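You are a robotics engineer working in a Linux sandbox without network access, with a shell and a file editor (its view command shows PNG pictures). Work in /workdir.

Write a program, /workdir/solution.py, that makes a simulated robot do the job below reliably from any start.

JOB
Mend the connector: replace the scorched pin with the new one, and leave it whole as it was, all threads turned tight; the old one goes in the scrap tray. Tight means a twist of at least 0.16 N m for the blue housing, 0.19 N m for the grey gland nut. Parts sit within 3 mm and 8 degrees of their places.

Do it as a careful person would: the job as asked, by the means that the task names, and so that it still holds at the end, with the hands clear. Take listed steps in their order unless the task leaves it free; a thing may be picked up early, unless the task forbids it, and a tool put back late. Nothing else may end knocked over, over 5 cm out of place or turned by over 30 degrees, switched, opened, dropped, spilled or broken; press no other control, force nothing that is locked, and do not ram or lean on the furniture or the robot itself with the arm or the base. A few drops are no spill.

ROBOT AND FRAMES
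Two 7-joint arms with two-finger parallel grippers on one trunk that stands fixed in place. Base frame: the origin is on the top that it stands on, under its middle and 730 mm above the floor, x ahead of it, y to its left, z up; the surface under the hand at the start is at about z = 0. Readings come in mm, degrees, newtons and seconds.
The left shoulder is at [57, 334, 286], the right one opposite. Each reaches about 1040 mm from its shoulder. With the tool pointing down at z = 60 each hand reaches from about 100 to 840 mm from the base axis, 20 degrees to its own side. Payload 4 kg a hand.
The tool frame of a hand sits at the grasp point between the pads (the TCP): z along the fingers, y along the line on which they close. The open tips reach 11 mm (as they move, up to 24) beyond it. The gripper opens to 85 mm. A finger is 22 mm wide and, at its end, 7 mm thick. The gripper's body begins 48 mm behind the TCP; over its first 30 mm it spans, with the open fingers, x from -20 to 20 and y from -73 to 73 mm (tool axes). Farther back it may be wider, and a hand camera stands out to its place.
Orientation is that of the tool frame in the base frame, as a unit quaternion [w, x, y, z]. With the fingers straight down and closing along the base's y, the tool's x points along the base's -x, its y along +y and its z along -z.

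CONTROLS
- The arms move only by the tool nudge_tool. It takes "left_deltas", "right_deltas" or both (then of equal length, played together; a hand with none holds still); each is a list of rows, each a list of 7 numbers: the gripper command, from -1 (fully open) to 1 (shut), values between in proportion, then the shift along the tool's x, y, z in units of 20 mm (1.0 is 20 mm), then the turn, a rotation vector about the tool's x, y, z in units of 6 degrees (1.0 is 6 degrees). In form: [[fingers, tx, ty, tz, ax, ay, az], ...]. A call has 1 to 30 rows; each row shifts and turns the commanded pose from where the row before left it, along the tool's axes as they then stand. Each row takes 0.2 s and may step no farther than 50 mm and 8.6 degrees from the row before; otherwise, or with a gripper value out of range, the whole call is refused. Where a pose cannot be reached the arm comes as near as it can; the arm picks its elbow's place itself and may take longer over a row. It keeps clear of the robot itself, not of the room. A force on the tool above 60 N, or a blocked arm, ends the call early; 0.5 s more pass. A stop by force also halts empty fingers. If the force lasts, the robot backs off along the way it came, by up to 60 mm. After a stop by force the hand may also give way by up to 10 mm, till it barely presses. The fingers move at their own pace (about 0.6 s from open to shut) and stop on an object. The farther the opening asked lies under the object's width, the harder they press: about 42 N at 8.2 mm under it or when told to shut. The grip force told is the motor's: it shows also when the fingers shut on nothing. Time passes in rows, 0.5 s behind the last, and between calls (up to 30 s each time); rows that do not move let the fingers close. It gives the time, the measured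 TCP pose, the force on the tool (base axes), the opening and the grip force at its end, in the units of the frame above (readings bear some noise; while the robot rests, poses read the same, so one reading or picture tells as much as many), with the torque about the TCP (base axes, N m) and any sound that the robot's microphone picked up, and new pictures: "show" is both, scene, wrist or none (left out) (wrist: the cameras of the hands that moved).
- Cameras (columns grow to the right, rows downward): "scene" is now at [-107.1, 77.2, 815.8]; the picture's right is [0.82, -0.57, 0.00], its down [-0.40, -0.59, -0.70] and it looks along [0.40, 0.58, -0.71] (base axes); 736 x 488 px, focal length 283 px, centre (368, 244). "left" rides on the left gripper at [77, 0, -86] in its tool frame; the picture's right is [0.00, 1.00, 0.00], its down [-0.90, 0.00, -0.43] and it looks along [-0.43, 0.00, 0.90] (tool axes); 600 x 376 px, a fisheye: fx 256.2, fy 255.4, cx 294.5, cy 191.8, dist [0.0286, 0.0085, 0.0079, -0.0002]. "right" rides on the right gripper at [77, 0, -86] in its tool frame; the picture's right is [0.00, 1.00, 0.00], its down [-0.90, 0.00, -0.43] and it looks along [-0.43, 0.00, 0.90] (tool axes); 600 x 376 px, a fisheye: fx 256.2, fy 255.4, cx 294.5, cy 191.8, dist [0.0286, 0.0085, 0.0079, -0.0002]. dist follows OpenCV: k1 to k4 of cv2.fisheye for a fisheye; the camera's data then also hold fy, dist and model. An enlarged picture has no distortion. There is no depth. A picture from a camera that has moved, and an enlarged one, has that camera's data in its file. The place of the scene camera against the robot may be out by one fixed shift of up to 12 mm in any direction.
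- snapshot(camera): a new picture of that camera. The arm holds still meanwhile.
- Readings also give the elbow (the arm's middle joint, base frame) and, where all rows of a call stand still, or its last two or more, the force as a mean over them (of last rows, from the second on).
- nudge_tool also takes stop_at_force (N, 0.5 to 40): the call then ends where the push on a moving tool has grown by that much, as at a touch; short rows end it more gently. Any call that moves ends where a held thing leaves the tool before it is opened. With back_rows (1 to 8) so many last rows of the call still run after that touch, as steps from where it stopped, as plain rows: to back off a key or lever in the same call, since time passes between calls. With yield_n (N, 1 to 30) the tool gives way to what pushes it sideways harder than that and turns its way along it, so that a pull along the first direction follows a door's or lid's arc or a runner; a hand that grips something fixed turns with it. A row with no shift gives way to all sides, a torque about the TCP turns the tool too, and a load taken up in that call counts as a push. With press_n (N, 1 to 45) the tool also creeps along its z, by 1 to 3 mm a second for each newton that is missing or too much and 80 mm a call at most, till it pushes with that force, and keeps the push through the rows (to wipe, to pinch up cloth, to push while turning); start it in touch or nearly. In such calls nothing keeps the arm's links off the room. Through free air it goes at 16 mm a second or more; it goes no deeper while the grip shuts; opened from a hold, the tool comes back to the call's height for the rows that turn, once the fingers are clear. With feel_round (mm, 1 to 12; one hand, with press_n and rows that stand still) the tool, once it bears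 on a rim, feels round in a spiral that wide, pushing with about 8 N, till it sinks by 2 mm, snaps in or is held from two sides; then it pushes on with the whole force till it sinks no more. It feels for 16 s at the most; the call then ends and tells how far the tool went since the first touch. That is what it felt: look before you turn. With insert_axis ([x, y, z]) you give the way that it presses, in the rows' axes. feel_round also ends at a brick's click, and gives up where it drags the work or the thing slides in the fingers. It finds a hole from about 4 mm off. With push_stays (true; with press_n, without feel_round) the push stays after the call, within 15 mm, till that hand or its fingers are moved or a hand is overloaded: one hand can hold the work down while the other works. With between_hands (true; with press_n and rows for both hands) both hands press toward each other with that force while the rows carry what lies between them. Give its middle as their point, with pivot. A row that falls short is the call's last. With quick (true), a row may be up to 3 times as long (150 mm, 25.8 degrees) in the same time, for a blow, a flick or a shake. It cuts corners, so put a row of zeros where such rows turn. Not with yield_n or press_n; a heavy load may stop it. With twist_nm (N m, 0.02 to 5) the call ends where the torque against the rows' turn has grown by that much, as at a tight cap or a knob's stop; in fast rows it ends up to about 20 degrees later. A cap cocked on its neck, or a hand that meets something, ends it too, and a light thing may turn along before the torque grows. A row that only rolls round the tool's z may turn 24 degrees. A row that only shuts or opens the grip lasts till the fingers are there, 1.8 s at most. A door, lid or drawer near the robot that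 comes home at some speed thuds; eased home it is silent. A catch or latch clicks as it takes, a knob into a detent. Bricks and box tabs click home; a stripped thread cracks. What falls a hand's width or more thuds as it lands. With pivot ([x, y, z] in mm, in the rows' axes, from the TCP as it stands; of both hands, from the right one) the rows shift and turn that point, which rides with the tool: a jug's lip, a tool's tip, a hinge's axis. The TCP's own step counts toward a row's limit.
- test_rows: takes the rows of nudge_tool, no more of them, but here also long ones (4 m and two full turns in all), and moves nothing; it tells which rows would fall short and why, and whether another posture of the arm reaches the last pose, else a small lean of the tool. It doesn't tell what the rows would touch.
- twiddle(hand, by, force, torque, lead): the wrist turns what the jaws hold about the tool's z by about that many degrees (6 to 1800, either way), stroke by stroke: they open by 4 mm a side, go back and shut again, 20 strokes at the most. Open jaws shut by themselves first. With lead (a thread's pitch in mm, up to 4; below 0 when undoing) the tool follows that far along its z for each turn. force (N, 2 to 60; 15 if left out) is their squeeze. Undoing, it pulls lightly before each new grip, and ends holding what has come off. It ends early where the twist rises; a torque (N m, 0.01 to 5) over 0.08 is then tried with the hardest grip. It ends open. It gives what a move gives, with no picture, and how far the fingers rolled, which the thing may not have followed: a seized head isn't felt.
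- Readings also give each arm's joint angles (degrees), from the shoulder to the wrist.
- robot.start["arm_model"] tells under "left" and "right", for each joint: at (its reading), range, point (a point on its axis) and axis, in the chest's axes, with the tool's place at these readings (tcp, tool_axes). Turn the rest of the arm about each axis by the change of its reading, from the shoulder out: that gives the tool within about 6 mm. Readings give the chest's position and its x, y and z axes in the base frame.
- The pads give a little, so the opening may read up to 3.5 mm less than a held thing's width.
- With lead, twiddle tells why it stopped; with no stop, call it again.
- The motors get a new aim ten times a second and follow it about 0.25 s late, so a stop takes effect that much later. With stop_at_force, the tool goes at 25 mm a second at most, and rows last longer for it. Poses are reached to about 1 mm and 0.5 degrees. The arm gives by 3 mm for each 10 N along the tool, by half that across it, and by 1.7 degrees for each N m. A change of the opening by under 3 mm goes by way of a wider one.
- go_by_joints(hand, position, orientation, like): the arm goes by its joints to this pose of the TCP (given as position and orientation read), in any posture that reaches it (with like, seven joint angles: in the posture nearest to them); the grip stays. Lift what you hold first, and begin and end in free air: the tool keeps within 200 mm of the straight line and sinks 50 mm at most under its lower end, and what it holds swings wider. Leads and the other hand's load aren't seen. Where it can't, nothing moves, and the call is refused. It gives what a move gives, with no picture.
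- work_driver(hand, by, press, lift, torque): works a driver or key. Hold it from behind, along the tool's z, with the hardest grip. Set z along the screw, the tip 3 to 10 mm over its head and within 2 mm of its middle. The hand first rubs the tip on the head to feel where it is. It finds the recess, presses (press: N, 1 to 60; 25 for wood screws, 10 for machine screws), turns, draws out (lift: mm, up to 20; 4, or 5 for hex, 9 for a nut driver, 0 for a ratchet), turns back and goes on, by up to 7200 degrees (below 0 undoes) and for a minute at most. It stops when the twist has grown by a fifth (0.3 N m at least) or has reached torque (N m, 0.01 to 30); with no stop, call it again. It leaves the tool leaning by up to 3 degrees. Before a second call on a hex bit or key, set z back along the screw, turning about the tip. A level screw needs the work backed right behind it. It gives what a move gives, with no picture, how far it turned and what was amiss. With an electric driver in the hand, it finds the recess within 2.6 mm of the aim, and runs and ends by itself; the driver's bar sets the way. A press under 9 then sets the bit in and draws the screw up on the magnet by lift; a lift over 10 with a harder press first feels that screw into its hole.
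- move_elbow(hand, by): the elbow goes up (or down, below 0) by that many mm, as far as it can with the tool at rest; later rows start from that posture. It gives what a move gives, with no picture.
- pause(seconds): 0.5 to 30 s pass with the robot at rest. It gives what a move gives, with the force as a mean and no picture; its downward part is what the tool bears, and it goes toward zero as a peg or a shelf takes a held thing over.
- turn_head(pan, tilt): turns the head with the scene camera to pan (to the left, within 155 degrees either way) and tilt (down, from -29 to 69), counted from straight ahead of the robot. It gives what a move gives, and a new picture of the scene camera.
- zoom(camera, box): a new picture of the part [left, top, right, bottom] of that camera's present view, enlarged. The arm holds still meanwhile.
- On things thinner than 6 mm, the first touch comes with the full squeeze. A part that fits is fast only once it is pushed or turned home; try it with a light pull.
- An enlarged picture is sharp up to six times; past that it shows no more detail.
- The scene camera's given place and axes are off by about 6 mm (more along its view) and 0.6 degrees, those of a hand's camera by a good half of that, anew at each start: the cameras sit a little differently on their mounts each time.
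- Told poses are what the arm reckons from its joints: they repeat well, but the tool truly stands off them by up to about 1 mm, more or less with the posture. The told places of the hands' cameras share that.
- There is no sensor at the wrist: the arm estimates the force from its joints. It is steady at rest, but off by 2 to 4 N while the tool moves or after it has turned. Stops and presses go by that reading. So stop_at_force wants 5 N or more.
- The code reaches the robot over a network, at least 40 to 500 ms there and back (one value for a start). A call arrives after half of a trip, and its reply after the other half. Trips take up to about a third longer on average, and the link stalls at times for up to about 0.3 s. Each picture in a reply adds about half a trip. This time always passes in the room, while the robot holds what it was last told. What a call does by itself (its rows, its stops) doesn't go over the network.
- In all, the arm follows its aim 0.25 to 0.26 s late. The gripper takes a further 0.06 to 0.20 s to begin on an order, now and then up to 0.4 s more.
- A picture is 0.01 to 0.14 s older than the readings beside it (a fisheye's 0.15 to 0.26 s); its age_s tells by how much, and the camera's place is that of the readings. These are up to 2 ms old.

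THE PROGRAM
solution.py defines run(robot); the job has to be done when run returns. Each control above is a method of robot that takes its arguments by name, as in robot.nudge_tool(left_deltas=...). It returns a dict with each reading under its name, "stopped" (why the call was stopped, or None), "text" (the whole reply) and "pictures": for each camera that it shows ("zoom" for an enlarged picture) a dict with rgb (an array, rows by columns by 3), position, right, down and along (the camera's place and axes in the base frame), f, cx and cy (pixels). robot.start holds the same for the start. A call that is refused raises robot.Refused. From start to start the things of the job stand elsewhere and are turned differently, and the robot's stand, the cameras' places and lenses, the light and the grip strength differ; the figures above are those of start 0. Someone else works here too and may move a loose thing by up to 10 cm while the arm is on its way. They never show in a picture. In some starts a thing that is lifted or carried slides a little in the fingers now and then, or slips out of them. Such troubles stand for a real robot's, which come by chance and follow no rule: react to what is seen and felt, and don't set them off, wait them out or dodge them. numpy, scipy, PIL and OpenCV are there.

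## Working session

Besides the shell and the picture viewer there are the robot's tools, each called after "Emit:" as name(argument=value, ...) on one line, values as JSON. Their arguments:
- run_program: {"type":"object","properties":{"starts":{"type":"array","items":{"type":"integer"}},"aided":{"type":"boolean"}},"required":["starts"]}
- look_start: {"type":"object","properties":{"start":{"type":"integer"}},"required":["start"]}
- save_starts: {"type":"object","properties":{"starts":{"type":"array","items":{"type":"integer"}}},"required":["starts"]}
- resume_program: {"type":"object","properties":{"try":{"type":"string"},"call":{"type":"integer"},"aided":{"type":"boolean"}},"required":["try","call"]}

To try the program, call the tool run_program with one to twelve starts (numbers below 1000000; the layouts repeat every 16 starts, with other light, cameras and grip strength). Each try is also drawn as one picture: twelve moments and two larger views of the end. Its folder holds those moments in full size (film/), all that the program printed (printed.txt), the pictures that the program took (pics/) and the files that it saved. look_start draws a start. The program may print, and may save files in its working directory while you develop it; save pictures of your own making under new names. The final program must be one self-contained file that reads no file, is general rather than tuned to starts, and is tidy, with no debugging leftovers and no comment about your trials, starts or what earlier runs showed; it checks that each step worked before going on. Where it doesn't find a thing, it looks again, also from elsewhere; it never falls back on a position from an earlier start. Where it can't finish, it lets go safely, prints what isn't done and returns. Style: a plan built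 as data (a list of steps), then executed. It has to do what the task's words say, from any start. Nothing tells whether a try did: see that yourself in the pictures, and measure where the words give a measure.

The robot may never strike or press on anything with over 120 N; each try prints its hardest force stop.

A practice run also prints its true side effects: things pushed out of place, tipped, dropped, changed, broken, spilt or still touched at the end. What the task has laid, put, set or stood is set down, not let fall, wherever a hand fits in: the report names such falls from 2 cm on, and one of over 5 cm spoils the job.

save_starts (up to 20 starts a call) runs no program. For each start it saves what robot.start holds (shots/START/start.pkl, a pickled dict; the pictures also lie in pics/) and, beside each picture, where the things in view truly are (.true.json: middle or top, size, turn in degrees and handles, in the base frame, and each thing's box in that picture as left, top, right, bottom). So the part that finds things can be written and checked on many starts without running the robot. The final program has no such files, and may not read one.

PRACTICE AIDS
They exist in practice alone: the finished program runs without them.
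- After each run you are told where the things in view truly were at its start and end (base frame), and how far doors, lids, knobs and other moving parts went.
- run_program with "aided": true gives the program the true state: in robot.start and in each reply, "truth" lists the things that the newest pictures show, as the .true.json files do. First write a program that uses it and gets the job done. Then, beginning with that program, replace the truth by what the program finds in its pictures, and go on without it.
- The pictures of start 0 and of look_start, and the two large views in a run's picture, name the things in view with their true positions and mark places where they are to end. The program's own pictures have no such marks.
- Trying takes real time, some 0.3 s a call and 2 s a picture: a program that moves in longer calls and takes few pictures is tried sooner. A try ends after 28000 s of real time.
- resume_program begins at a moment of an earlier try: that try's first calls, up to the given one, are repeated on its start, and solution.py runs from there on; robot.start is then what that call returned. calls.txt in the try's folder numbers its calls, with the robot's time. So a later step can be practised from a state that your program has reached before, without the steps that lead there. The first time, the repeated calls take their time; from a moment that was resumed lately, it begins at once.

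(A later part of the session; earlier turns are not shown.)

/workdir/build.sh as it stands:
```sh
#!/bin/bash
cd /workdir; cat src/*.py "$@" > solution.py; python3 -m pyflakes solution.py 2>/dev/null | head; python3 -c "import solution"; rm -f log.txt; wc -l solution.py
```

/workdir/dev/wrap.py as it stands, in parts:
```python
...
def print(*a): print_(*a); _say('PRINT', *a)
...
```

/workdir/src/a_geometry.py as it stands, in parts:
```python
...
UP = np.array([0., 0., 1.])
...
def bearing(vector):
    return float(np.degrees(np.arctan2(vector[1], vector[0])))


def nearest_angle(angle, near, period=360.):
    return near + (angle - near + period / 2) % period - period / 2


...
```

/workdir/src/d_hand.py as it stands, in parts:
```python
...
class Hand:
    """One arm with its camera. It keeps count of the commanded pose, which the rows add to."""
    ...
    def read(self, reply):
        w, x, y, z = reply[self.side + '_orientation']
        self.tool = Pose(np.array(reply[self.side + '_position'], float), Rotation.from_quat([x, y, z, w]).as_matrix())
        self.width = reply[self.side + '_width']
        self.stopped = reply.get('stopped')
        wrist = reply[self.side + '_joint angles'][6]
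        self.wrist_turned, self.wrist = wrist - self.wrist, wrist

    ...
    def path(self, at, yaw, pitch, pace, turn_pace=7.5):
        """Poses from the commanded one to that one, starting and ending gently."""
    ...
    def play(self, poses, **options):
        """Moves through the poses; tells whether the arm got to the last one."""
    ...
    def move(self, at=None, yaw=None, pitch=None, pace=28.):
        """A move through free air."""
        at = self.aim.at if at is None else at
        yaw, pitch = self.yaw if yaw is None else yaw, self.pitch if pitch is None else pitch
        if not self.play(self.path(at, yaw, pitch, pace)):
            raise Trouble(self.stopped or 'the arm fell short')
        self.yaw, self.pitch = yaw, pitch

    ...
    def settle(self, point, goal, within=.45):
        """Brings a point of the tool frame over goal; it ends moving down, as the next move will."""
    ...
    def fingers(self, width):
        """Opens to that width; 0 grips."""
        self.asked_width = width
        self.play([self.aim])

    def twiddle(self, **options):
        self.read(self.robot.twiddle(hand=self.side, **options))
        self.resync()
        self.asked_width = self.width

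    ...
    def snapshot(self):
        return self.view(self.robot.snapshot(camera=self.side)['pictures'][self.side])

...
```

```bash
cd /workdir && sed -n 184,262p runs/020_start19/log.txt | cut -c1-210 | grep -v "^#.* zoom"; echo; sed -n 124,140p runs/020_start9/log.txt | cut -c1-250;  sed -n 375,413p runs/020_start9/log.txt | cut -c1-250
```

```text
      fit OLD_PIN x1 q=0.97 at=[224.0, 443.9, 110.9] yaw=42.3 lean=1.1 hand=[-1.0, -0.8, 76.2]
#112 reaches<laying_stance<scrap test_rows left hand would fall short: row 2, 3 (row 2: joint 4 at its end (1 is at the shoulder); short by 16.0 mm and 49.0 degrees; no clear posture reaches the last pos
#113 reaches<laying_stance<scrap test_rows left hand would fall short: row 2, 3 (row 2: joint 4 at its end (1 is at the shoulder); short by 18.0 mm and 49.0 degrees; no clear posture reaches the last pos
#114 reaches<laying_stance<scrap test_rows left hand would fall short: row 2, 3 (row 2: joint 4 at its end (1 is at the shoulder); short by 17.0 mm and 48.0 degrees; no clear posture reaches the last pos
#115 reaches<laying_stance<scrap test_rows left hand would fall short: row 2, 3 (row 2: joint 4 at its end (1 is at the shoulder); short by 23.0 mm and 49.0 degrees; no clear posture reaches the last pos
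#116 reaches<laying_stance<scrap test_rows left hand would fall short: row 2, 3 (row 2: joint 4 at its end (1 is at the shoulder); short by 19.0 mm and 45.0 degrees; no clear posture reaches the last pos
#117 reaches<laying_stance<scrap test_rows left hand would fall short: row 2, 3 (row 2: joint 4 at its end (1 is at the shoulder); short by 27.0 mm and 46.0 degrees; no clear posture reaches the last pos
#118 reaches<laying_stance<scrap test_rows left hand would fall short: row 2, 3 (row 2: joint 4 at its end (1 is at the shoulder); short by 16.0 mm and 30.0 degrees; another posture of the arm reaches th
#119 reaches<laying_stance<scrap test_rows every row is in reach
      T scorched pin [225.0, 445.0, 143.0] 130.0 1 [111.0, 174.0]
#120 move<fly_over<scrap t=232 p=[224.9, 444.4, 186.9] yaw=-199 pit=-0.1 f=[-1.0, 0.0, -1.0] w=8.6 j7=53 
      T scorched pin [254.0, 469.0, 166.0] 110.0 62 [144.0, 188.0]
#121 move<fly_over<scrap t=237 p=[217.1, 482.0, 187.0] yaw=-199 pit=61.8 f=[2.0, 2.0, -1.0] w=8.6 j7=175 
      T scorched pin [255.0, 469.0, 35.0] 109.0 62 [14.0, 57.0]
#122 feel<scrap t=243 p=[217.8, 481.9, 56.2] yaw=-199 pit=62.0 f=[-2.0, -1.0, 0.0] w=8.6 j7=163 
      T scorched pin [252.0, 472.0, 19.0] 86.0 86 [10.0, 28.0]
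#123 fingers<scrap t=244 p=[217.8, 481.9, 56.2] yaw=-199 pit=62.0 f=[-2.0, -1.0, 1.0] w=21.6 j7=163 
#124 move<scrap t=246 p=[201.1, 488.0, 74.6] yaw=-199 pit=62.0 f=[-2.0, -1.0, 0.0] w=21.6 j7=154 
#125 move<fly_over<look_at_tray<lies_in_tray<scra t=248 p=[200.7, 487.6, 112.2] yaw=-199 pit=61.9 f=[-2.0, -2.0, -1.0] w=21.6 j7=151 
#126 move<fly_over<look_at_tray<lies_in_tray<scra t=253 p=[200.7, 489.5, 112.4] yaw=-199 pit=35.3 f=[-2.0, -1.0, 1.0] w=21.6 j7=41 left hand out of reach, approached as far as the arm can: row 5 (row 5: joint 4
PRINT lay the scorched pin in the scrap tray: the arm fell short
#127 feel<recover t=254 p=[200.8, 489.5, 117.6] yaw=-199 pit=35.3 f=[-1.0, -0.0, 0.0] w=21.6 j7=41 
#128 move<fly_over<look_at_tray<lies_in_tray<scra t=256 p=[201.2, 489.8, 117.8] yaw=-199 pit=0.2 f=[-1.0, -2.0, -1.0] w=21.6 j7=16 
#129 move<fly_over<look_at_tray<lies_in_tray<scra t=259 p=[221.6, 444.5, 179.3] yaw=-140 pit=-0.1 f=[-1.0, 1.0, -1.0] w=21.6 j7=-18 
#130 snapshot<look_at_tray<lies_in_tray<scrap snapshot 
      scan OLD_PIN x45 s=0.83 at=[280.0, 460.5, 18.0]
STEP put in the new pin
#132 move<fly_over<hover<grasp<take t=268 p=[353.4, 423.5, 111.3] yaw=-103 pit=-0.3 f=[-2.0, -0.0, 1.0] w=21.6 j7=-10 
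      scan NEW_PIN x1 s=0.86 at=[354.7, 424.2, 11.0]
      fit NEW_PIN x1 q=0.93 at=[353.9, 424.0, 11.0] yaw=0.0 lean=0.0 hand=[0.9, 1.0, 100.2]
#134 move<grasp<take<install t=270 p=[353.3, 423.5, 111.5] yaw=-103 pit=-0.4 f=[-1.0, 0.0, 1.0] w=21.6 j7=-10 
#135 feel<lower<grasp<take<install t=272 p=[353.8, 423.5, 83.0] yaw=-103 pit=-0.3 f=[0.0, -1.0, -0.0] w=21.6 j7=-5 
#136 fingers<grasp<take<install t=273 p=[353.8, 423.4, 83.2] yaw=-103 pit=-0.4 f=[-0.0, -1.0, 0.0] w=8.6 j7=-5 
      T new pin [354.0, 424.0, 86.0] -135.0 0 [55.0, 117.0]
#137 feel<take<install t=276 p=[354.0, 423.4, 126.3] yaw=-103 pit=-0.3 f=[1.0, 1.0, -1.0] w=8.6 j7=-13 
      T new pin [354.0, 425.0, 138.0] -135.0 0 [107.0, 169.0]
      fit NEW_PIN x1 q=0.96 at=[354.3, 424.3, 54.3] yaw=0.0 lean=0.3 hand=[0.6, 0.1, 71.9]
#139 move<fly_over<put<install t=278 p=[354.3, 423.7, 178.2] yaw=-103 pit=-0.2 f=[0.0, 1.0, 0.0] w=8.6 j7=-20 
      T new pin [403.0, 560.0, 137.0] -135.0 0 [106.0, 168.0]
#140 move<fly_over<put<install t=281 p=[403.2, 559.5, 177.4] yaw=-103 pit=-0.2 f=[0.0, 0.0, -1.0] w=8.6 j7=-5 
      fit NEW_PIN x1 q=0.96 at=[403.2, 560.2, 105.5] yaw=0.1 lean=0.1 hand=[0.6, -0.0, 71.9]
      fit BASE x1 q=0.88 at=[399.6, 547.8, 9.0] yaw=77.4 lean=0.0 hand=[-11.9, 0.1, 168.4]
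#142 move<put<install t=283 p=[403.1, 559.4, 177.4] yaw=-103 pit=-0.2 f=[-0.0, 0.0, -1.0] w=8.6 j7=-5 
      T new pin [403.0, 560.0, 109.0] -135.0 0 [78.0, 140.0]
#143 feel<put<install t=285 p=[402.8, 559.6, 149.3] yaw=-103 pit=-0.3 f=[1.0, -0.0, 1.0] w=8.6 j7=-2 
#144 settle<put<install t=286 p=[402.5, 559.9, 149.2] yaw=-103 pit=-0.2 f=[1.0, 2.0, -0.0] w=8.6 j7=-2 
      T new pin [403.0, 560.0, 63.0] -135.0 0 [32.0, 94.0]
#145 feel<put<install t=291 p=[402.3, 559.6, 103.2] yaw=-103 pit=-0.3 f=[1.0, -1.0, -0.0] w=8.6 j7=6 stopped in row 21 (left hand): the force on the tool changed by as much as was asked
      fit NEW_PIN x1 q=1.00 at=[402.8, 560.4, 31.2] yaw=0.1 lean=0.0 hand=[0.5, 0.0, 72.0]
#147 fingers<let_go<put<install t=293 p=[402.2, 559.6, 103.2] yaw=-103 pit=-0.2 f=[-0.0, -1.0, -1.0] w=22.3 j7=6 
#148 move<let_go<put<install t=295 p=[402.3, 559.3, 128.8] yaw=-103 pit=-0.2 f=[-0.0, -2.0, -1.0] w=22.3 j7=4 
      fit BASE x1 q=0.89 at=[400.0, 547.9, 9.0] yaw=77.8 lean=0.0 hand=[-11.8, 0.4, 119.6]
      scan NEW_PIN x1 s=0.89 at=[403.0, 560.6, 31.1]
      fit NEW_PIN x1 q=0.99 at=[402.8, 560.3, 30.9] yaw=0.5 lean=0.0 hand=[0.8, 0.2, 97.7]
STEP put back the pin keeper
#150 move<fly_over<hover<grasp<take t=297 p=[402.3, 559.6, 131.8] yaw=-103 pit=-0.2 f=[-1.0, 0.0, -1.0] w=22.3 j7=4 
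#151 move<fly_over<hover<grasp<take t=298 p=[403.1, 598.8, 131.7] yaw=-112 pit=-0.3 f=[0.0, -2.0, -2.0] w=22.3 j7=29 left hand out of reach, approached as far as the arm can: row 3 (row 3: joint 1 at its end (1
PRINT put back the pin keeper: the arm fell short
#152 feel<recover t=299 p=[403.3, 598.7, 137.5] yaw=-112 pit=-0.4 f=[0.0, 1.0, 0.0] w=22.3 j7=29 
#153 move<fly_over<hover<grasp<take t=300 p=[404.0, 599.3, 137.0] yaw=-112 pit=-0.3 f=[1.0, 1.0, 0.0] w=22.3 j7=29 left hand out of reach, approached as far as the arm can: row 1 (row 1: joint 1 at its end (1 i
PRINT put back the pin keeper: the arm fell short
#154 feel<recover t=302 p=[403.5, 599.3, 141.8] yaw=-112 pit=-0.3 f=[-0.0, 0.0, -1.0] w=22.3 j7=29 
#155 move<fly_over<hover<grasp<take t=302 p=[403.9, 600.6, 141.7] yaw=-112 pit=-0.1 f=[-1.0, 0.0, 0.0] w=22.3 j7=29 left hand out of reach, approached as far as the arm can: row 1 (row 1: joint 1 at its end (1 
PRINT put back the pin keeper: the arm fell short
#156 feel<recover t=304 p=[404.0, 600.4, 146.7] yaw=-112 pit=-0.1 f=[-0.0, 0.0, -0.0] w=22.3 j7=28 
#157 move<fly_over<hover<grasp<take t=305 p=[404.6, 601.2, 146.8] yaw=-113 pit=0.3 f=[1.0, -2.0, -1.0] w=22.3 j7=29 left hand out of reach, approached as far as the arm can: row 1 (row 1: joint 1 at its end (1 
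PRINT put back the pin keeper: the arm fell short
#158 feel<recover t=306 p=[404.2, 600.9, 152.1] yaw=-113 pit=0.3 f=[-2.0, 1.0, -1.0] w=22.3 j7=29 
#159 move<fly_over<hover<grasp<take t=307 p=[404.3, 602.7, 151.0] yaw=-113 pit=0.3 f=[-1.0, 0.0, -1.0] w=22.3 j7=30 left hand out of reach, approached as far as the arm can: row 1 (row 1: joint 1 at its end (1 
PRINT put back the pin keeper: the arm fell short
STEP let go
#160 move<stand_clear<give_up t=309 p=[404.3, 602.3, 289.5] yaw=-113 pit=0.3 f=[-0.0, 1.0, 0.0] w=22.3 j7=21 

#77 fingers<let_go<put<park t=163 p=[510.0, 576.6, 43.0] yaw=-121 pit=-0.1 f=[1.0, -2.0, 1.0] w=62.4 j7=-20 
#78 move<let_go<put<park t=165 p=[510.3, 576.5, 89.6] yaw=-121 pit=0.1 f=[-0.0, -2.0, -2.0] w=62.4 j7=-21 
#79 look<remeasure<put<park zoom 
      scan LINER x1 s=0.91 at=[510.1, 576.8, 10.0]
      fit LINER x1 q=0.93 at=[509.8, 576.0, 9.3] yaw=58.0 lean=0.0 hand=[0.8, -0.6, 80.4]
STEP tell which pin is scorched
#80 move<fly_over<tell_pins t=167 p=[510.7, 576.6, 144.4] yaw=-121 pit=0.1 f=[1.0, -1.0, -3.0] w=62.4 j7=-22 
#81 move<fly_over<tell_pins t=170 p=[399.1, 547.4, 151.3] yaw=-137 pit=0.1 f=[1.0, -1.0, -1.0] w=62.4 j7=-5 
PRINT tell which pin is scorched: the arm fell short
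#82 feel<recover t=171 p=[398.8, 547.0, 156.0] yaw=-137 pit=0.3 f=[-2.0, -0.0, -1.0] w=62.4 j7=-5 
#83 move<fly_over<tell_pins t=172 p=[399.3, 545.8, 144.4] yaw=-137 pit=0.1 f=[-1.0, 0.0, 3.0] w=62.4 j7=-5 
#84 fingers<tell_pins t=173 p=[399.4, 545.9, 144.6] yaw=-137 pit=0.1 f=[-1.0, 0.0, 3.0] w=62.4 j7=-5 
#85 look<tell_pins zoom 
      fit mix x15 q=0.95 at=[399.5, 546.7, 10.2] yaw=74.7 lean=0.0 hand=[1.9, -1.1, 134.6]
STEP set aside the pin keeper
#86 move<fly_over<hover<grasp<take t=177 p=[399.8, 546.2, 140.6] yaw=-105 pit=0.1 f=[0.0, 0.0, 1.0] w=62.4 j7=-32 
#87 fingers<hover<grasp<take<park t=178 p=[399.8, 546.3, 140.5] yaw=-105 pit=-0.2 f=[-0.0, 0.0, 0.0] w=24.4 j7=-32 
#224 fingers<let_go<put<install t=383 p=[398.6, 545.1, 123.2] yaw=-137 pit=-0.1 f=[-1.0, 1.0, -2.0] w=72.4 j7=-75 
#225 move<let_go<put<install t=385 p=[399.0, 544.9, 185.9] yaw=-137 pit=-0.1 f=[-0.0, -1.0, -3.0] w=72.4 j7=-71 
#226 look<remeasure<put<install zoom 
      scan HOUSING x1 s=0.80 at=[400.6, 548.0, 71.8]
      fit HOUSING x1 q=0.92 at=[399.1, 546.4, 71.3] yaw=-86.8 lean=0.0 hand=[2.7, -1.8, 114.8]
STEP screw the housing tight
#227 move<fly_over<hover<twist_tight<tighten_hous t=387 p=[398.9, 545.0, 189.2] yaw=-137 pit=-0.1 f=[-0.0, -0.0, -2.0] w=72.4 j7=-71 
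#228 move<fly_over<hover<twist_tight<tighten_hous t=388 p=[399.6, 547.2, 189.4] yaw=-137 pit=-0.1 f=[1.0, -2.0, -2.0] w=72.4 j7=-71 
#229 look<remeasure<hover<twist_tight<tighten_hou zoom 
      scan HOUSING x1 s=0.73 at=[398.1, 545.4, 71.3]
      fit HOUSING x1 q=0.93 at=[398.9, 546.1, 71.4] yaw=-86.8 lean=0.0 hand=[0.9, -0.7, 118.1]
#230 fingers<twist_tight<tighten_housing t=389 p=[399.6, 547.1, 189.4] yaw=-137 pit=-0.1 f=[1.0, -1.0, -2.0] w=72.4 j7=-71 
#231 move<twist_tight<tighten_housing t=390 p=[399.6, 547.1, 189.4] yaw=-137 pit=-0.1 f=[1.0, -1.0, -2.0] w=72.4 j7=-71 
#232 feel<lower<twist_tight<tighten_housing t=393 p=[399.3, 547.2, 123.2] yaw=-137 pit=-0.1 f=[-1.0, 1.0, 2.0] w=72.4 j7=-74 
#233 settle<twist_tight<tighten_housing t=394 p=[399.0, 546.0, 123.9] yaw=-137 pit=-0.1 f=[-1.0, 2.0, 1.0] w=72.4 j7=-74 
      T new pin [417.0, 553.0, 67.0] -132.0 2 [35.0, 98.0]
      T blue pin [402.0, 537.0, 67.0] -133.0 2 [36.0, 98.0]
      T green pin [424.0, 532.0, 66.0] -132.0 2 [35.0, 97.0]
      T red pin keeper [415.0, 540.0, 95.0] -133.0 2 [81.0, 110.0]
      T white liner [416.0, 541.0, 102.0] -132.0 2 [86.0, 118.0]
      T black cord clamp [417.0, 540.0, 122.0] -132.0 2 [112.0, 133.0]
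      T blue shroud [414.0, 542.0, 53.0] -132.0 2 [26.0, 79.0]
      T blue housing [416.0, 541.0, 113.0] -81.0 2 [72.0, 153.0]
      T steel holder [413.0, 541.0, 28.0] -132.0 0 [10.0, 46.0]
#234 twiddle<twist_tight<tighten_housing t=413 p=[397.8, 545.9, 117.3] yaw=-197 pit=-0.3 f=[-1.0, 2.0, -1.0] w=50.8 j7=-7 heard: pop | fingers rolled: 240.0 | strokes: 3 | stopped: it has come off its thread and is still held
      T new pin [416.0, 553.0, 64.0] -131.0 0 [33.0, 95.0]
      T blue pin [401.0, 537.0, 64.0] -132.0 0 [33.0, 95.0]
      T green pin [423.0, 532.0, 64.0] -131.0 0 [33.0, 95.0]
      T red pin keeper [413.0, 540.0, 93.0] -132.0 0 [79.0, 106.0]
      T white liner [413.0, 540.0, 99.0] -131.0 0 [84.0, 114.0]
      T black cord clamp [413.0, 540.0, 120.0] -131.0 0 [110.0, 129.0]
      T blue shroud [413.0, 541.0, 50.0] -131.0 0 [25.0, 75.0]
      T blue housing [413.0, 541.0, 110.0] -80.0 0 [71.0, 149.0]
#235 fingers<twist_tight<tighten_housing t=414 p=[397.8, 546.1, 118.2] yaw=-197 pit=-0.3 f=[-1.0, 1.0, -1.0] w=72.4 j7=-7 
#236 move<twist_tight<tighten_housing t=417 p=[398.5, 546.2, 188.0] yaw=-197 pit=-0.3 f=[-1.0, 1.0, -0.0] w=72.4 j7=-2 
#237 look<twist_tight<tighten_housing zoom 
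      scan HOUSING x3 s=0.34 at=[402.4, 547.1, 69.2]
      fit HOUSING x3 q=0.16 at=[402.9, 547.8, 69.3] yaw=74.8 lean=0.0 hand=[5.3, -4.2, 118.8]
#238 move<fly_over<overview<search<hover t=420 p=[400.2, 547.1, 161.6] yaw=-137 pit=12.0 f=[-0.0, 2.0, 2.0] w=72.4 j7=-64 
```

```bash
cd /workdir && sed -n 92,125p runs/020_start9/log.txt | cut -c1-250; grep -n "twiddle" runs/020_start1[38]/log.txt | cut -c1-250; grep -n "steel" runs/020_start13/log.txt
```

```text
#61 look<remeasure<hover<grasp<take<park zoom 
      fit BASE x1 q=0.91 at=[399.7, 546.7, 10.2] yaw=43.2 lean=0.0 hand=[1.0, -0.1, 153.8]
      scan LINER x1 s=0.92 at=[399.9, 547.0, 83.2]
      fit LINER x1 q=0.90 at=[399.4, 546.6, 82.7] yaw=43.2 lean=0.0 hand=[0.6, -0.2, 81.3]
#62 move<grasp<take<park t=139 p=[398.8, 546.6, 164.1] yaw=-137 pit=0.0 f=[1.0, 0.0, -1.0] w=62.4 j7=-6 
#63 feel<lower<grasp<take<park t=142 p=[398.3, 546.6, 116.3] yaw=-137 pit=0.0 f=[-1.0, -2.0, 1.0] w=62.4 j7=-4 
#64 settle<grasp<take<park t=143 p=[400.3, 546.3, 116.4] yaw=-137 pit=0.0 f=[-1.0, -1.0, 0.0] w=62.4 j7=-5 
#65 settle<grasp<take<park t=144 p=[398.6, 546.8, 116.4] yaw=-137 pit=0.0 f=[-0.0, -1.0, 0.0] w=62.4 j7=-4 
#66 settle<grasp<take<park t=145 p=[399.6, 546.9, 115.8] yaw=-137 pit=0.0 f=[1.0, -1.0, 0.0] w=62.4 j7=-4 
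#67 fingers<grasp<take<park t=146 p=[399.6, 547.1, 115.8] yaw=-137 pit=0.0 f=[1.0, -1.0, 0.0] w=41.6 j7=-4 
      T white liner [399.0, 548.0, 136.0] -135.0 0 [121.0, 151.0]
      T black cord clamp [399.0, 548.0, 157.0] -135.0 0 [147.0, 166.0]
#68 feel<take<park t=149 p=[399.4, 547.0, 153.8] yaw=-137 pit=0.0 f=[-1.0, 0.0, -2.0] w=41.6 j7=-5 
#69 look<check_hold<take<park zoom 
      T white liner [399.0, 547.0, 140.0] -135.0 0 [125.0, 155.0]
      T black cord clamp [399.0, 547.0, 161.0] -135.0 0 [151.0, 171.0]
      fit LINER x1 q=0.93 at=[399.1, 546.5, 120.6] yaw=43.2 lean=0.0 hand=[0.8, -0.6, 33.2]
#70 move<fly_over<put<park t=150 p=[398.9, 546.5, 158.1] yaw=-137 pit=0.0 f=[-2.0, 0.0, -2.0] w=41.6 j7=-6 
      T white liner [510.0, 578.0, 140.0] -120.0 0 [125.0, 155.0]
      T black cord clamp [510.0, 577.0, 161.0] -120.0 1 [151.0, 171.0]
#71 move<fly_over<put<park t=153 p=[510.1, 576.6, 158.2] yaw=-122 pit=-0.1 f=[-2.0, -1.0, -2.0] w=41.6 j7=-22 
#72 look<check_hold<put<park zoom 
      fit LINER x1 q=0.89 at=[509.5, 576.2, 125.0] yaw=58.0 lean=0.0 hand=[0.8, -0.6, 33.2]
#73 move<put<park t=154 p=[510.0, 576.6, 158.2] yaw=-122 pit=-0.1 f=[-2.0, -0.0, -2.0] w=41.6 j7=-22 
      T white liner [509.0, 577.0, 35.0] -120.0 0 [19.0, 50.0]
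      T black cord clamp [510.0, 577.0, 55.0] -120.0 1 [45.0, 65.0]
#74 feel<put<park t=160 p=[510.1, 576.5, 52.5] yaw=-122 pit=-0.1 f=[0.0, 1.0, 3.0] w=41.6 j7=-20 
      T white liner [510.0, 578.0, 25.0] -120.0 0 [10.0, 40.0]
      T black cord clamp [510.0, 578.0, 46.0] -120.0 1 [36.0, 55.0]
#75 feel<put<park t=162 p=[510.1, 576.7, 43.1] yaw=-122 pit=-0.1 f=[2.0, -1.0, 2.0] w=41.6 j7=-20 
#76 look<check_hold<put<park zoom 
      fit LINER x1 q=0.92 at=[509.8, 576.5, 10.0] yaw=58.0 lean=0.0 hand=[0.8, -0.6, 33.2]
#77 fingers<let_go<put<park t=163 p=[510.0, 576.6, 43.0] yaw=-121 pit=-0.1 f=[1.0, -2.0, 1.0] w=62.4 j7=-20 
#78 move<let_go<put<park t=165 p=[510.3, 576.5, 89.6] yaw=-121 pit=0.1 f=[-0.0, -2.0, -2.0] w=62.4 j7=-21 
runs/020_start13/log.txt:398:#232 twiddle<twist_tight<tighten_housing t=420 p=[398.2, 547.6, 116.8] yaw=-260 pit=0.1 f=[-0.0, -0.0, -0.0] w=67.6 j7=73 fingers rolled: 716.0 | strokes: 6 | stopped: the twist at the wrist rose to the torque asked for
runs/020_start13/log.txt:413:#241 twiddle<twist_tight<tighten_nut t=444 p=[399.1, 550.0, 159.6] yaw=-141 pit=-0.1 f=[1.0, -0.0, -1.0] w=50.8 j7=-21 fingers rolled: 2.0 | strokes: 2 | stopped: the twist at the wrist rose to the torque asked for
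runs/020_start18/log.txt:398:#242 twiddle<twist_tight<tighten_housing t=423 p=[399.6, 618.5, 119.6] yaw=-242 pit=-0.3 f=[-0.0, 0.0, -1.0] w=68.2 j7=87 fingers rolled: 706.0 | strokes: 6 | stopped: the twist at the wrist rose to the torque asked for
runs/020_start18/log.txt:414:#253 twiddle<twist_tight<tighten_nut t=449 p=[399.1, 617.8, 159.2] yaw=-130 pit=-0.3 f=[3.0, -0.0, -1.0] w=52.1 j7=-7 fingers rolled: 2.0 | strokes: 2 | stopped: the twist at the wrist rose to the torque asked for
397:      T steel holder [399.0, 548.0, 28.0] -143.0 0 [10.0, 46.0]
```

```bash
cd /workdir && grep -rh "commanded" runs/*/printed.txt runs/*/log.txt 2>/dev/null | sed 's/.*\(.\{100\}the commanded.\{0,200\}\).*/\1/' | sort | uniq -c | sort -rn | head -8 | cut -c1-420; sed -n 60,91p runs/020_start9/log.txt | grep "^#" | cut -c1-250
```

```text
     80      >> stopped in row 9 (left hand): the force on the tool changed by as much as was asked; the commanded pose now lies on the row's line, as far along as the tool got
     15      >> stopped in row 23 (left hand): the force on the tool changed by as much as was asked; the commanded pose now lies on the row's line, as far along as the tool got
     14      >> stopped in row 18 (left hand): the force on the tool changed by as much as was asked; the commanded pose now lies on the row's line, as far along as the tool got
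      6 (left hand): the force on the tool passed its limit at 62 N (the readings are from after the stop); the commanded pose is now the measured one
      5 (left hand): the force on the tool passed its limit at 68 N (the readings are from after the stop); the commanded pose is now the measured one
      4 (left hand): the force on the tool passed its limit at 61 N (the readings are from after the stop); the commanded pose is now the measured one
      3 (left hand): the force on the tool passed its limit at 87 N (the readings are from after the stop); the commanded pose is now the measured one
      3 (left hand): the force on the tool passed its limit at 80 N (the readings are from after the stop); the commanded pose is now the measured one
#43 move<unscrew<take<park t=104 p=[399.8, 546.8, 128.7] yaw=-7 pit=0.0 f=[4.0, -3.0, -2.0] w=54.4 j7=-116 
#44 feel<unscrew<take<park t=107 p=[399.9, 547.2, 136.8] yaw=-7 pit=0.0 f=[-1.0, 1.0, -3.0] w=54.4 j7=-117 
#45 feel<take<park t=110 p=[400.0, 547.1, 199.3] yaw=-7 pit=0.0 f=[0.0, 0.0, 0.0] w=54.4 j7=-122 
#46 look<check_hold<take<park zoom 
#47 move<fly_over<put<park t=112 p=[400.4, 547.0, 203.1] yaw=-7 pit=0.0 f=[0.0, -1.0, 1.0] w=54.4 j7=-122 
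#48 move<fly_over<put<park t=117 p=[495.0, 664.2, 202.4] yaw=-136 pit=0.0 f=[-6.0, 3.0, 4.0] w=54.4 j7=-1 
#49 look<check_hold<put<park zoom 
#50 move<put<park t=118 p=[495.0, 664.1, 203.0] yaw=-137 pit=0.0 f=[-5.0, 3.0, 4.0] w=54.4 j7=-1 
#51 feel<put<park t=124 p=[494.6, 663.9, 85.4] yaw=-137 pit=0.0 f=[0.0, 2.0, 2.0] w=54.4 j7=0 
#52 feel<put<park t=126 p=[495.1, 664.8, 74.1] yaw=-137 pit=0.0 f=[-1.0, -0.0, -2.0] w=54.4 j7=0 
#53 feel<put<park t=127 p=[495.0, 664.8, 64.9] yaw=-137 pit=0.0 f=[1.0, -1.0, 3.0] w=54.4 j7=1 
#54 look<check_hold<put<park zoom 
#55 fingers<let_go<put<park t=129 p=[494.6, 664.7, 63.6] yaw=-137 pit=0.0 f=[2.0, 0.0, 0.0] w=72.4 j7=1 
#56 move<let_go<put<park t=131 p=[495.0, 664.3, 127.5] yaw=-137 pit=0.0 f=[1.0, -0.0, -3.0] w=72.4 j7=-0 
#57 look<remeasure<put<park zoom 
#58 move<fly_over<hover<grasp<take t=134 p=[495.0, 663.9, 164.0] yaw=-137 pit=0.0 f=[1.0, 1.0, -2.0] w=72.4 j7=-0 
#59 move<fly_over<hover<grasp<take t=136 p=[399.7, 547.1, 164.0] yaw=-137 pit=0.1 f=[2.0, 1.0, -0.0] w=72.4 j7=-6 
#60 fingers<hover<grasp<take<park t=137 p=[399.8, 547.2, 163.8] yaw=-137 pit=0.0 f=[1.0, 1.0, -1.0] w=62.4 j7=-6 
```

```bash
cd /workdir && sed -n 385,398p runs/020_start18/log.txt | cut -c1-170; cat > dev/x1.py <<'EOF'

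def run(robot):
    class Spy:
        start=robot.start
        def __getattr__(s,n):
            def call(**k):
                r=getattr(robot,n)(**k)
                T={t['name']:t for t in r.get('truth',[]) or []}
                if 'left_position' in r:
                    w, x, y, z = r['left_orientation']; R = Rotation.from_quat([x, y, z, w]).as_matrix()
                    print(n, r['clock'], r['left_position'], 'yaw %.1f'%(bearing(R[:, 1]) - 90), 'F', r['left_force'], 'M', r['left_moment'], r['left_width'], r.get('stopped'),
                      [(T[q]['centre'],T[q]['yaw']) for q in ('blue housing','steel holder') if q in T])
                return r
            return call
    st=dict(robot.start); 
    st['pictures']=robot.snapshot(camera='left')['pictures']
    sp=Spy(); sp.start=st
    h=Hand(sp,'left'); h.yaw=nearest_angle(h.yaw,-139); easy=h.yaw; c=h.tool.at.copy()
    h.asked_width=72
    def stroke(by, pace, tw):
        yaw=h.yaw-by
        ok=h.play(h.path(h.aim.at-UP*3*by/360, yaw, 0, 28, pace), twist_nm=tw)
        if ok: h.yaw=yaw
        return ok
    for by in (260,260,150):
        h.fingers(72); h.move(yaw=easy+130); h.settle(np.zeros(3),c,.6); h.fingers(0)
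        stroke(by,7.5,.25)
    for i in range(8):
        if not stroke(20,1.5,.25): break
    sp.pause(seconds=.5)
    stroke(6,.7,.25)
    h.fingers(72)
    h.twiddle(by=30,force=30,torque=.3,lead=3)
    h.fingers(72)
EOF
./build.sh dev/x1.py
```

```text
      scan HOUSING x1 s=0.78 at=[398.0, 618.9, 70.9]
      fit HOUSING x1 q=0.94 at=[398.9, 617.5, 71.1] yaw=-68.2 lean=0.0 hand=[1.6, -0.1, 114.0]
STEP screw the housing tight
#235 move<fly_over<hover<twist_tight<tighten_hous t=358 p=[398.4, 616.7, 189.6] yaw=-119 pit=-0.1 f=[0.0, 1.0, -3.0] w=71.8 j7=-21 
#236 move<fly_over<hover<twist_tight<tighten_hous t=358 p=[398.5, 616.8, 189.3] yaw=-119 pit=-0.1 f=[0.0, 1.0, -2.0] w=71.8 j7=-21 
#237 look<remeasure<hover<twist_tight<tighten_hou zoom 
      scan HOUSING x1 s=0.76 at=[400.4, 619.0, 71.1]
      fit HOUSING x1 q=0.94 at=[399.0, 617.5, 71.1] yaw=-68.2 lean=0.0 hand=[1.9, -0.0, 118.4]
#238 fingers<twist_tight<tighten_housing t=359 p=[398.4, 616.8, 189.3] yaw=-119 pit=-0.1 f=[0.0, 1.0, -2.0] w=71.8 j7=-21 
#239 move<twist_tight<tighten_housing t=360 p=[398.5, 616.8, 189.4] yaw=-119 pit=-0.1 f=[0.0, 1.0, -2.0] w=71.8 j7=-21 
#240 feel<lower<twist_tight<tighten_housing t=363 p=[398.2, 616.6, 123.2] yaw=-119 pit=-0.2 f=[-1.0, -0.0, 2.0] w=71.8 j7=-20 
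#241 settle<twist_tight<tighten_housing t=364 p=[398.7, 617.3, 123.4] yaw=-119 pit=-0.1 f=[-1.0, -1.0, 2.0] w=71.8 j7=-20 
      T blue housing [400.0, 619.0, 105.0] 157.0 0 [66.0, 144.0]
#242 twiddle<twist_tight<tighten_housing t=423 p=[399.6, 618.5, 119.6] yaw=-242 pit=-0.3 f=[-0.0, 0.0, -1.0] w=68.2 j7=87 fingers rolled: 706.0 | strokes: 6 | stopped: th
1278 solution.py
```

Emit:
resume_program(try="020_start18", call=241, aided=true)

```text
start 18: the program ran to its end; ended at 424 s after 22 calls; force stops 0; side effects: none; picture: runs/021_start18/film.png
truly, at the start (base frame, mm): new pin middle [354.0, 495.0, 43.0], turned -135.0 degrees; blue shroud middle [399.0, 619.0, 49.0], turned -135.0 degrees; blue housing middle [400.0, 619.0, 105.0], turned -135.0 degrees; grey gland nut middle [400.0, 619.0, 143.0], turned -135.0 degrees; scrap top [251.0, 541.0, 14.0], turned -135.0 degrees; switch bar leaflet middle [513.0, -32.0, 133.0], turned -135.0 degrees; white face plate middle [332.0, -7.0, 15.0], turned -135.0 degrees; frame rest middle [410.0, 71.0, 5.0], turned -135.0 degrees; grey back box middle [346.0, 134.0, 13.0], turned -135.0 degrees; black grid middle [488.0, 148.0, 15.0], turned -135.0 degrees; cream dimmer knob middle [247.0, 0.0, 8.0], turned -135.0 degrees; red rocker middle [209.0, 39.0, 6.0], turned -135.0 degrees; orange lens middle [205.0, -42.0, 7.0], turned -135.0 degrees; blue rocker middle [166.0, -4.0, 6.0], turned -135.0 degrees; red switch module middle [481.0, 255.0, 13.0], turned -135.0 degrees; blue terminal strip middle [138.0, 53.0, 8.0], turned -135.0 degrees
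truly, at the end (base frame, mm): blue shroud middle [399.0, 619.0, 49.0], turned -135.0 degrees; blue housing middle [399.0, 618.0, 107.0], turned 45.0 degrees; grey gland nut middle [399.0, 618.0, 145.0], turned 45.0 degrees; scorched pin middle [250.0, 535.0, 19.0], turned 81.0 degrees; scrap top [251.0, 541.0, 14.0], turned -135.0 degrees; steel holder middle [399.0, 618.0, 28.0], turned -135.0 degrees; repair work board middle [399.0, 618.0, 20.0], turned -135.0 degrees; black skirt ring middle [509.0, 502.0, 14.0], turned -135.0 degrees; scrap tray middle [251.0, 541.0, 21.0], turned -135.0 degrees; brass lamp shell middle [460.0, 453.0, 13.0], turned -135.0 degrees; blue switch module middle [417.0, 403.0, 13.0], turned -135.0 degrees; black skirt ring middle [562.0, 449.0, 14.0], turned -135.0 degrees; switch bar leaflet middle [513.0, -32.0, 133.0], turned -135.0 degrees; brass lamp shell middle [513.0, 400.0, 13.0], turned -135.0 degrees; white face plate middle [332.0, -7.0, 15.0], turned -135.0 degrees; white outlet module middle [375.0, 361.0, 11.0], turned -135.0 degrees
[398.6, 617.5, 122.9] yaw 11.1 F [-0.3, 0.1, -1.3] M [-0.03, -0.06, 0.05] 72.8 None [([400.0, 618.0, 110.0], 5.0), ([400.0, 618.0, 28.0], -135.0)]
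nudge_tool 388.8 [399.3, 618.2, 122.9] yaw 11.1 F [-0.8, -0.9, -1.0] M [0.22, -0.25, 0.02] 54.9 None [([400.0, 618.0, 110.0], 5.0), ([400.0, 618.0, 28.0], -135.0)]
nudge_tool 395.4 [399.5, 618.4, 122.0] yaw -109.8 F [1.2, 3.7, 3.5] M [-0.63, 0.14, 0.09] 54.9 stopped in row 19 (left hand): the torque grew by the amount asked; the commanded pose is now the measured one [([399.0, 618.0, 109.0], -116.0), ([399.0, 618.0, 28.0], -135.0)]
nudge_tool 396.4 [399.4, 618.4, 121.9] yaw -109.8 F [-0.8, 2.7, 2.7] M [-0.73, -0.02, 0.13] 72.8 None [([399.0, 618.0, 109.0], -116.0), ([399.0, 618.0, 28.0], -135.0)]
nudge_tool 400.9 [399.5, 618.1, 121.8] yaw 11.1 F [-0.3, 0.2, 2.2] M [-0.13, 0.06, 0.11] 72.8 None [([399.0, 618.0, 109.0], -116.0), ([399.0, 618.0, 28.0], -135.0)]
nudge_tool 401.9 [398.9, 617.5, 122.0] yaw 11.1 F [0.8, 0.1, 1.7] M [-0.14, 0.25, 0.22] 72.4 None [([399.0, 618.0, 109.0], -116.0), ([399.0, 618.0, 28.0], -135.0)]
nudge_tool 403.5 [399.0, 618.1, 122.2] yaw 11.1 F [1.4, 0.4, 2.4] M [-0.07, 0.34, 0.22] 54.2 None [([400.0, 618.0, 109.0], -116.0), ([399.0, 618.0, 28.0], -135.0)]
nudge_tool 408.8 [400.0, 618.7, 121.1] yaw -138.8 F [1.1, 4.2, 1.3] M [-0.34, -0.21, -0.17] 54.2 None [([399.0, 618.0, 108.0], 94.0), ([399.0, 618.0, 28.0], -135.0)]
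nudge_tool 412.6 [400.0, 618.6, 121.0] yaw -151.6 F [1.1, 1.4, 0.6] M [-0.28, 0.03, 0.11] 54.2 stopped in row 10 (left hand): the torque grew by the amount asked; the commanded pose is now the measured one [([399.0, 618.0, 108.0], 81.0), ([399.0, 618.0, 28.0], -135.0)]
pause 413.7 [400.0, 618.6, 121.0] yaw -151.5 F [0.5, 1.0, 0.5] M [-0.27, 0.02, 0.21] 54.2 None [([399.0, 618.0, 108.0], 81.0), ([399.0, 618.0, 28.0], -135.0)]
nudge_tool 416.0 [400.1, 618.6, 120.9] yaw -157.6 F [2.4, -0.8, -1.2] M [0.25, 0.67, -0.07] 54.2 None [([399.0, 618.0, 108.0], 75.0), ([399.0, 618.0, 28.0], -135.0)]
nudge_tool 417.2 [400.1, 618.6, 120.9] yaw -157.6 F [2.1, -0.4, -1.7] M [0.08, 0.61, -0.12] 72.4 None [([399.0, 618.0, 108.0], 75.0), ([399.0, 618.0, 28.0], -135.0)]
twiddle 422.6 [400.2, 618.4, 120.7] yaw -187.6 F [0.7, 0.8, -0.5] M [-0.13, 0.43, -0.16] 68.2 None [([399.0, 618.0, 107.0], 45.0), ([399.0, 618.0, 28.0], -135.0)]
nudge_tool 423.9 [400.1, 618.3, 120.7] yaw -187.6 F [0.7, 0.7, -0.4] M [-0.09, 0.35, -0.17] 72.4 None [([399.0, 618.0, 107.0], 45.0), ([399.0, 618.0, 28.0], -135.0)]
```

```bash
cd /workdir && python3 - <<'EOF'
s=open('dev/x1.py').read()
i=s.index('    for by in (260')
s=s[:i]+'''    for by in (260,260,175):
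        h.fingers(72); h.move(yaw=easy+130); h.settle(np.zeros(3),c,.6); h.fingers(0)
        stroke(by,7.5,2.)
    for i in range(22): stroke(1.5,1.5,2.)
    h.fingers(72)
    sp.pause(seconds=.5)
'''
s=s.replace("print(n,","print(file=open('log.txt','a'),*(n,").replace("if q in T])","if q in T]))")
open('dev/x1.py','w').write(s)
EOF
./build.sh dev/x1.py
```

```text
1274 solution.py
```

Emit:
resume_program(try="020_start18", call=241, aided=true)

```text
start 18: the program ran to its end; ended at 443 s after 43 calls; force stops 0; side effects: none; picture: runs/022_start18/film.png
truly, at the start (base frame, mm): new pin middle [354.0, 495.0, 43.0], turned -135.0 degrees; blue shroud middle [399.0, 619.0, 49.0], turned -135.0 degrees; blue housing middle [400.0, 619.0, 105.0], turned -135.0 degrees; grey gland nut middle [400.0, 619.0, 143.0], turned -135.0 degrees; scrap top [251.0, 541.0, 14.0], turned -135.0 degrees; switch bar leaflet middle [513.0, -32.0, 133.0], turned -135.0 degrees; white face plate middle [332.0, -7.0, 15.0], turned -135.0 degrees; frame rest middle [410.0, 71.0, 5.0], turned -135.0 degrees; grey back box middle [346.0, 134.0, 13.0], turned -135.0 degrees; black grid middle [488.0, 148.0, 15.0], turned -135.0 degrees; cream dimmer knob middle [247.0, 0.0, 8.0], turned -135.0 degrees; red rocker middle [209.0, 39.0, 6.0], turned -135.0 degrees; orange lens middle [205.0, -42.0, 7.0], turned -135.0 degrees; blue rocker middle [166.0, -4.0, 6.0], turned -135.0 degrees; red switch module middle [481.0, 255.0, 13.0], turned -135.0 degrees; blue terminal strip middle [138.0, 53.0, 8.0], turned -135.0 degrees
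truly, at the end (base frame, mm): blue shroud middle [397.0, 618.0, 49.0], turned -140.0 degrees; blue housing middle [398.0, 618.0, 105.0], turned 150.0 degrees; grey gland nut middle [398.0, 618.0, 143.0], turned 150.0 degrees; scorched pin middle [250.0, 535.0, 19.0], turned 81.0 degrees; scrap top [251.0, 541.0, 14.0], turned -135.0 degrees; steel holder middle [398.0, 618.0, 28.0], turned -140.0 degrees; repair work board middle [399.0, 618.0, 20.0], turned -135.0 degrees; black skirt ring middle [509.0, 502.0, 14.0], turned -135.0 degrees; scrap tray middle [251.0, 541.0, 21.0], turned -135.0 degrees; brass lamp shell middle [460.0, 453.0, 13.0], turned -135.0 degrees; blue switch module middle [417.0, 403.0, 13.0], turned -135.0 degrees; black skirt ring middle [562.0, 449.0, 14.0], turned -135.0 degrees; switch bar leaflet middle [513.0, -32.0, 133.0], turned -135.0 degrees; brass lamp shell middle [513.0, 400.0, 13.0], turned -135.0 degrees; white outlet module middle [375.0, 361.0, 11.0], turned -135.0 degrees; white face plate middle [332.0, -7.0, 15.0], turned -135.0 degrees
```

```bash
cd /workdir && cut -c12-230 runs/022_start18/log.txt | sed 's/\.0\b//g'
```

```text
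365.2 [398.7, 617.4, 123.5] yaw -118.5 F [-0.2, -1.4, 2.1] M [0.17, 0.14, 0.06] 71.8 None [([400, 619, 111], 156), ([400, 619, 28], -135)]
369.9 [399.1, 617.9, 123.4] yaw 11.3 F [-0.6, -3.6, -1.7] M [0.49, -0.02, 0.03] 71.8 None [([400, 619, 111], 156), ([400, 619, 28], -135)]
370.9 [399, 617.2, 123.6] yaw 11.3 F [-0.6, -3.2, -0.9] M [0.54, -0.11, -0.05] 71.8 None [([400, 619, 111], 156), ([400, 619, 28], -135)]
372.5 [398.8, 618.2, 123.7] yaw 11.1 F [-2.6, 0.9, -0.7] M [0.23, -0.32, -0.15] 54.9 None [([400, 618, 111], 155), ([400, 619, 28], -135)]
379.1 [400.1, 617.9, 121.9] yaw -206.3 F [3.2, 4.7, 0.1] M [-0.41, 0.29, 0.11] 54.9 None [([399, 618, 110], -62), ([400, 618, 28], -135)]
381.2 [399.7, 617.5, 121.5] yaw -248.9 F [3.3, 0, 4.4] M [0.35, 0.4, 0.11] 54.9 None [([399, 618, 109], -105), ([400, 618, 28], -135)]
382.8 [399.8, 617.5, 121.5] yaw -248.9 F [2.4, 0.2, 0.5] M [0.18, 0.24, 0.14] 72.8 None [([400, 618, 109], -105), ([400, 618, 28], -135)]
389.3 [399, 617.2, 119.9] yaw -31.2 F [0.6, -1.9, -0.8] M [0.52, -0.04, 0.02] 72.8 None [([400, 618, 109], -105), ([400, 618, 28], -135)]
391.4 [398.7, 616.8, 120.2] yaw 11.4 F [-0.4, -2.8, -2.4] M [0.54, -0.21, -0.1] 72.8 None [([400, 618, 109], -105), ([400, 618, 28], -135)]
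392.4 [398.4, 617.7, 120] yaw 11.5 F [-1.8, -3.3, -1.4] M [0.71, -0.41, -0.14] 72.8 None [([400, 618, 109], -105), ([400, 618, 28], -135)]
394 [398.6, 618.1, 120.2] yaw 11.4 F [-1.6, -3.4, -1.2] M [0.81, -0.32, -0.18] 54.9 None [([399, 618, 109], -105), ([399, 619, 28], -135)]
400.6 [400, 617.9, 118.4] yaw -206.5 F [5.7, 4, 5] M [-0.36, 0.17, 0.34] 54.9 None [([399, 618, 107], 37), ([399, 618, 28], -135)]
402.7 [399.6, 617.6, 118] yaw -248.9 F [4.8, 0, -0.6] M [0.22, 0.13, 0.06] 54.9 None [([399, 618, 107], -5), ([399, 618, 28], -135)]
403.9 [398.8, 617.6, 116.4] yaw -248.9 F [0.5, -0.9, -1.6] M [0.02, 0.03, -0.26] 72.1 None [([399, 618, 107], -5), ([399, 618, 28], -135)]
410.4 [399, 618, 116.3] yaw -31.1 F [0.4, -2, -4.1] M [0.42, -0.03, -0.18] 72.1 None [([399, 618, 107], -5), ([399, 618, 28], -135)]
412.6 [398.5, 617.4, 116.7] yaw 11.2 F [-0.9, -2.3, -0.9] M [0.24, -0.29, -0.1] 72.1 None [([399, 618, 107], -5), ([399, 618, 28], -135)]
414.2 [398.8, 618.2, 116.9] yaw 11.2 F [-1.3, -2.9, -2] M [0.45, -0.27, -0.05] 53.5 None [([399, 618, 107], -5), ([399, 619, 28], -135)]
420.2 [399.9, 618.3, 115.5] yaw -163.7 F [3.7, 4.9, 2.6] M [-0.43, 0.07, -0.02] 53.5 None [([399, 618, 106], 180), ([399, 618, 28], -135)]
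421.1 [399.9, 618.3, 115.5] yaw -164.9 F [1.4, 1.9, 2.8] M [0.24, -0.01, 0.01] 53.5 None [([399, 618, 106], 179), ([399, 618, 28], -135)]
422 [399.9, 618.3, 115.5] yaw -166.4 F [2.3, 1.8, 1.8] M [0.22, -0.1, 0.07] 53.5 None [([399, 618, 105], 177), ([399, 618, 28], -135)]
423 [399.9, 618.2, 115.5] yaw -168.1 F [1.8, 2.6, 2.2] M [0.14, -0.07, 0.23] 53.5 None [([399, 618, 105], 176), ([399, 618, 28], -135)]
423.9 [399.9, 618.2, 115.5] yaw -169.4 F [2, 2.5, 1.8] M [0.46, 0.04, 0.23] 53.5 None [([399, 618, 105], 174), ([399, 618, 28], -135)]
424.9 [399.9, 618.2, 115.5] yaw -170.9 F [1.7, 1.5, 2.5] M [0.31, 0, -0.03] 53.5 None [([399, 618, 105], 173), ([399, 618, 28], -135)]
425.8 [399.9, 618.2, 115.5] yaw -172.3 F [1.7, 1.4, 2.8] M [0.22, -0.05, 0.25] 53.2 None [([399, 618, 105], 171), ([399, 618, 28], -135)]
426.8 [399.8, 618.2, 115.5] yaw -173.9 F [2.6, 1.1, 2.4] M [0.22, -0.06, 0.25] 53.2 None [([399, 618, 105], 170), ([399, 618, 28], -135)]
427.7 [399.8, 618.2, 115.4] yaw -175.3 F [3.4, 0.7, 2.9] M [0.44, 0.01, 0.03] 53.2 None [([399, 618, 105], 168), ([399, 618, 28], -135)]
428.7 [399.8, 618.1, 115.4] yaw -176.8 F [3.9, 0.7, 1.4] M [0.47, 0.45, 0.36] 53.2 None [([399, 618, 105], 167), ([399, 618, 28], -135)]
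429.6 [399.8, 618.1, 115.4] yaw -178.3 F [3.4, 2.5, 1.3] M [0.04, -0.09, 0.26] 53.2 None [([399, 618, 105], 165), ([399, 618, 28], -135)]
430.6 [399.7, 618.1, 115.4] yaw -179.8 F [3.3, -0.5, 1.9] M [0.71, 0.1, 0.28] 53.2 None [([399, 618, 105], 164), ([399, 618, 28], -135)]
431.5 [399.7, 618, 115.4] yaw -181.4 F [2, 2, 1.9] M [0.3, -0.02, 0.24] 53.2 None [([399, 618, 105], 162), ([399, 618, 28], -135)]
432.4 [399.7, 618, 115.4] yaw -182.9 F [2.8, 2.6, 2.2] M [-0.01, -0.06, 0.32] 53.2 None [([399, 618, 105], 161), ([399, 618, 28], -135)]
433.4 [399.7, 618, 115.4] yaw -184.4 F [3.3, -0.5, 4] M [0.58, -0.02, 0.21] 53.2 None [([399, 618, 105], 159), ([399, 618, 28], -135)]
434.3 [399.7, 617.9, 115.3] yaw -185.6 F [4.3, -0.3, 1.5] M [0.37, 0.18, 0.25] 53.2 None [([399, 618, 105], 158), ([399, 618, 28], -135)]
435.3 [399.7, 617.9, 115.3] yaw -187.2 F [3.5, 0.5, 2.7] M [0.4, -0.06, 0.46] 53.2 None [([399, 618, 105], 157), ([399, 618, 28], -135)]
436.2 [399.6, 617.9, 115.3] yaw -188.7 F [3, 1.3, 0.6] M [0.19, 0, 0.08] 53.2 None [([399, 618, 105], 155), ([399, 618, 28], -135)]
437.2 [399.4, 617.8, 115.3] yaw -189.3 F [1.8, 1.7, 2.4] M [0.17, -0.12, 0.92] 53.2 None [([399, 618, 105], 155), ([399, 618, 28], -135)]
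438.1 [399, 617.7, 115.4] yaw -190.9 F [0.5, -1, 3.1] M [0.37, -0.08, 0.8] 53.2 None [([398, 618, 105], 154), ([398, 618, 28], -137)]
439.1 [398.3, 617.7, 115.4] yaw -192.2 F [1, 1.1, 2.8] M [0.09, 0, 0.89] 53.2 None [([398, 618, 105], 153), ([398, 618, 28], -138)]
440 [398, 617.6, 115.4] yaw -193.7 F [0.6, 2.2, 3.1] M [-0.03, -0.03, 0.94] 53.2 None [([398, 618, 105], 151), ([398, 618, 28], -139)]
441 [398.2, 617.4, 115.4] yaw -194.9 F [-1.2, 0.9, 3.5] M [-0.05, -0.09, 0.82] 53.2 None [([398, 618, 105], 150), ([398, 618, 28], -140)]
442.1 [398.8, 618.1, 114] yaw -196.9 F [-1, -0.2, -0.6] M [0.19, -0.1, 0.11] 72.4 None [([398, 618, 105], 150), ([398, 618, 28], -140)]
 [398.7, 618.2, 113.9] yaw -196.9 F [-0.8, -0.2, -0.4] M [0.15, -0.14, 0.12] 72.4 None [([398, 618, 105], 150), ([398, 618, 28], -140)]
```

```bash
cd /workdir && python3 - <<'EOF'
s=open('dev/x1.py').read()
i=s.index('    for by in (260')
s=s[:i]+'''    for by in (260,260,125):
        h.fingers(72); h.move(yaw=easy+130); h.settle(np.zeros(3),c,.6); h.fingers(0)
        stroke(by,7.5,2.)
    for i in range(12):
        h.twiddle(by=20,force=8,torque=.3,lead=3)
        if h.stopped: break
    h.twiddle(by=6,force=30,torque=.3,lead=3)
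    h.fingers(72)
    sp.pause(seconds=.5)
'''
open('dev/x1.py','w').write(s)
EOF
./build.sh dev/x1.py
```

```text
1277 solution.py
```

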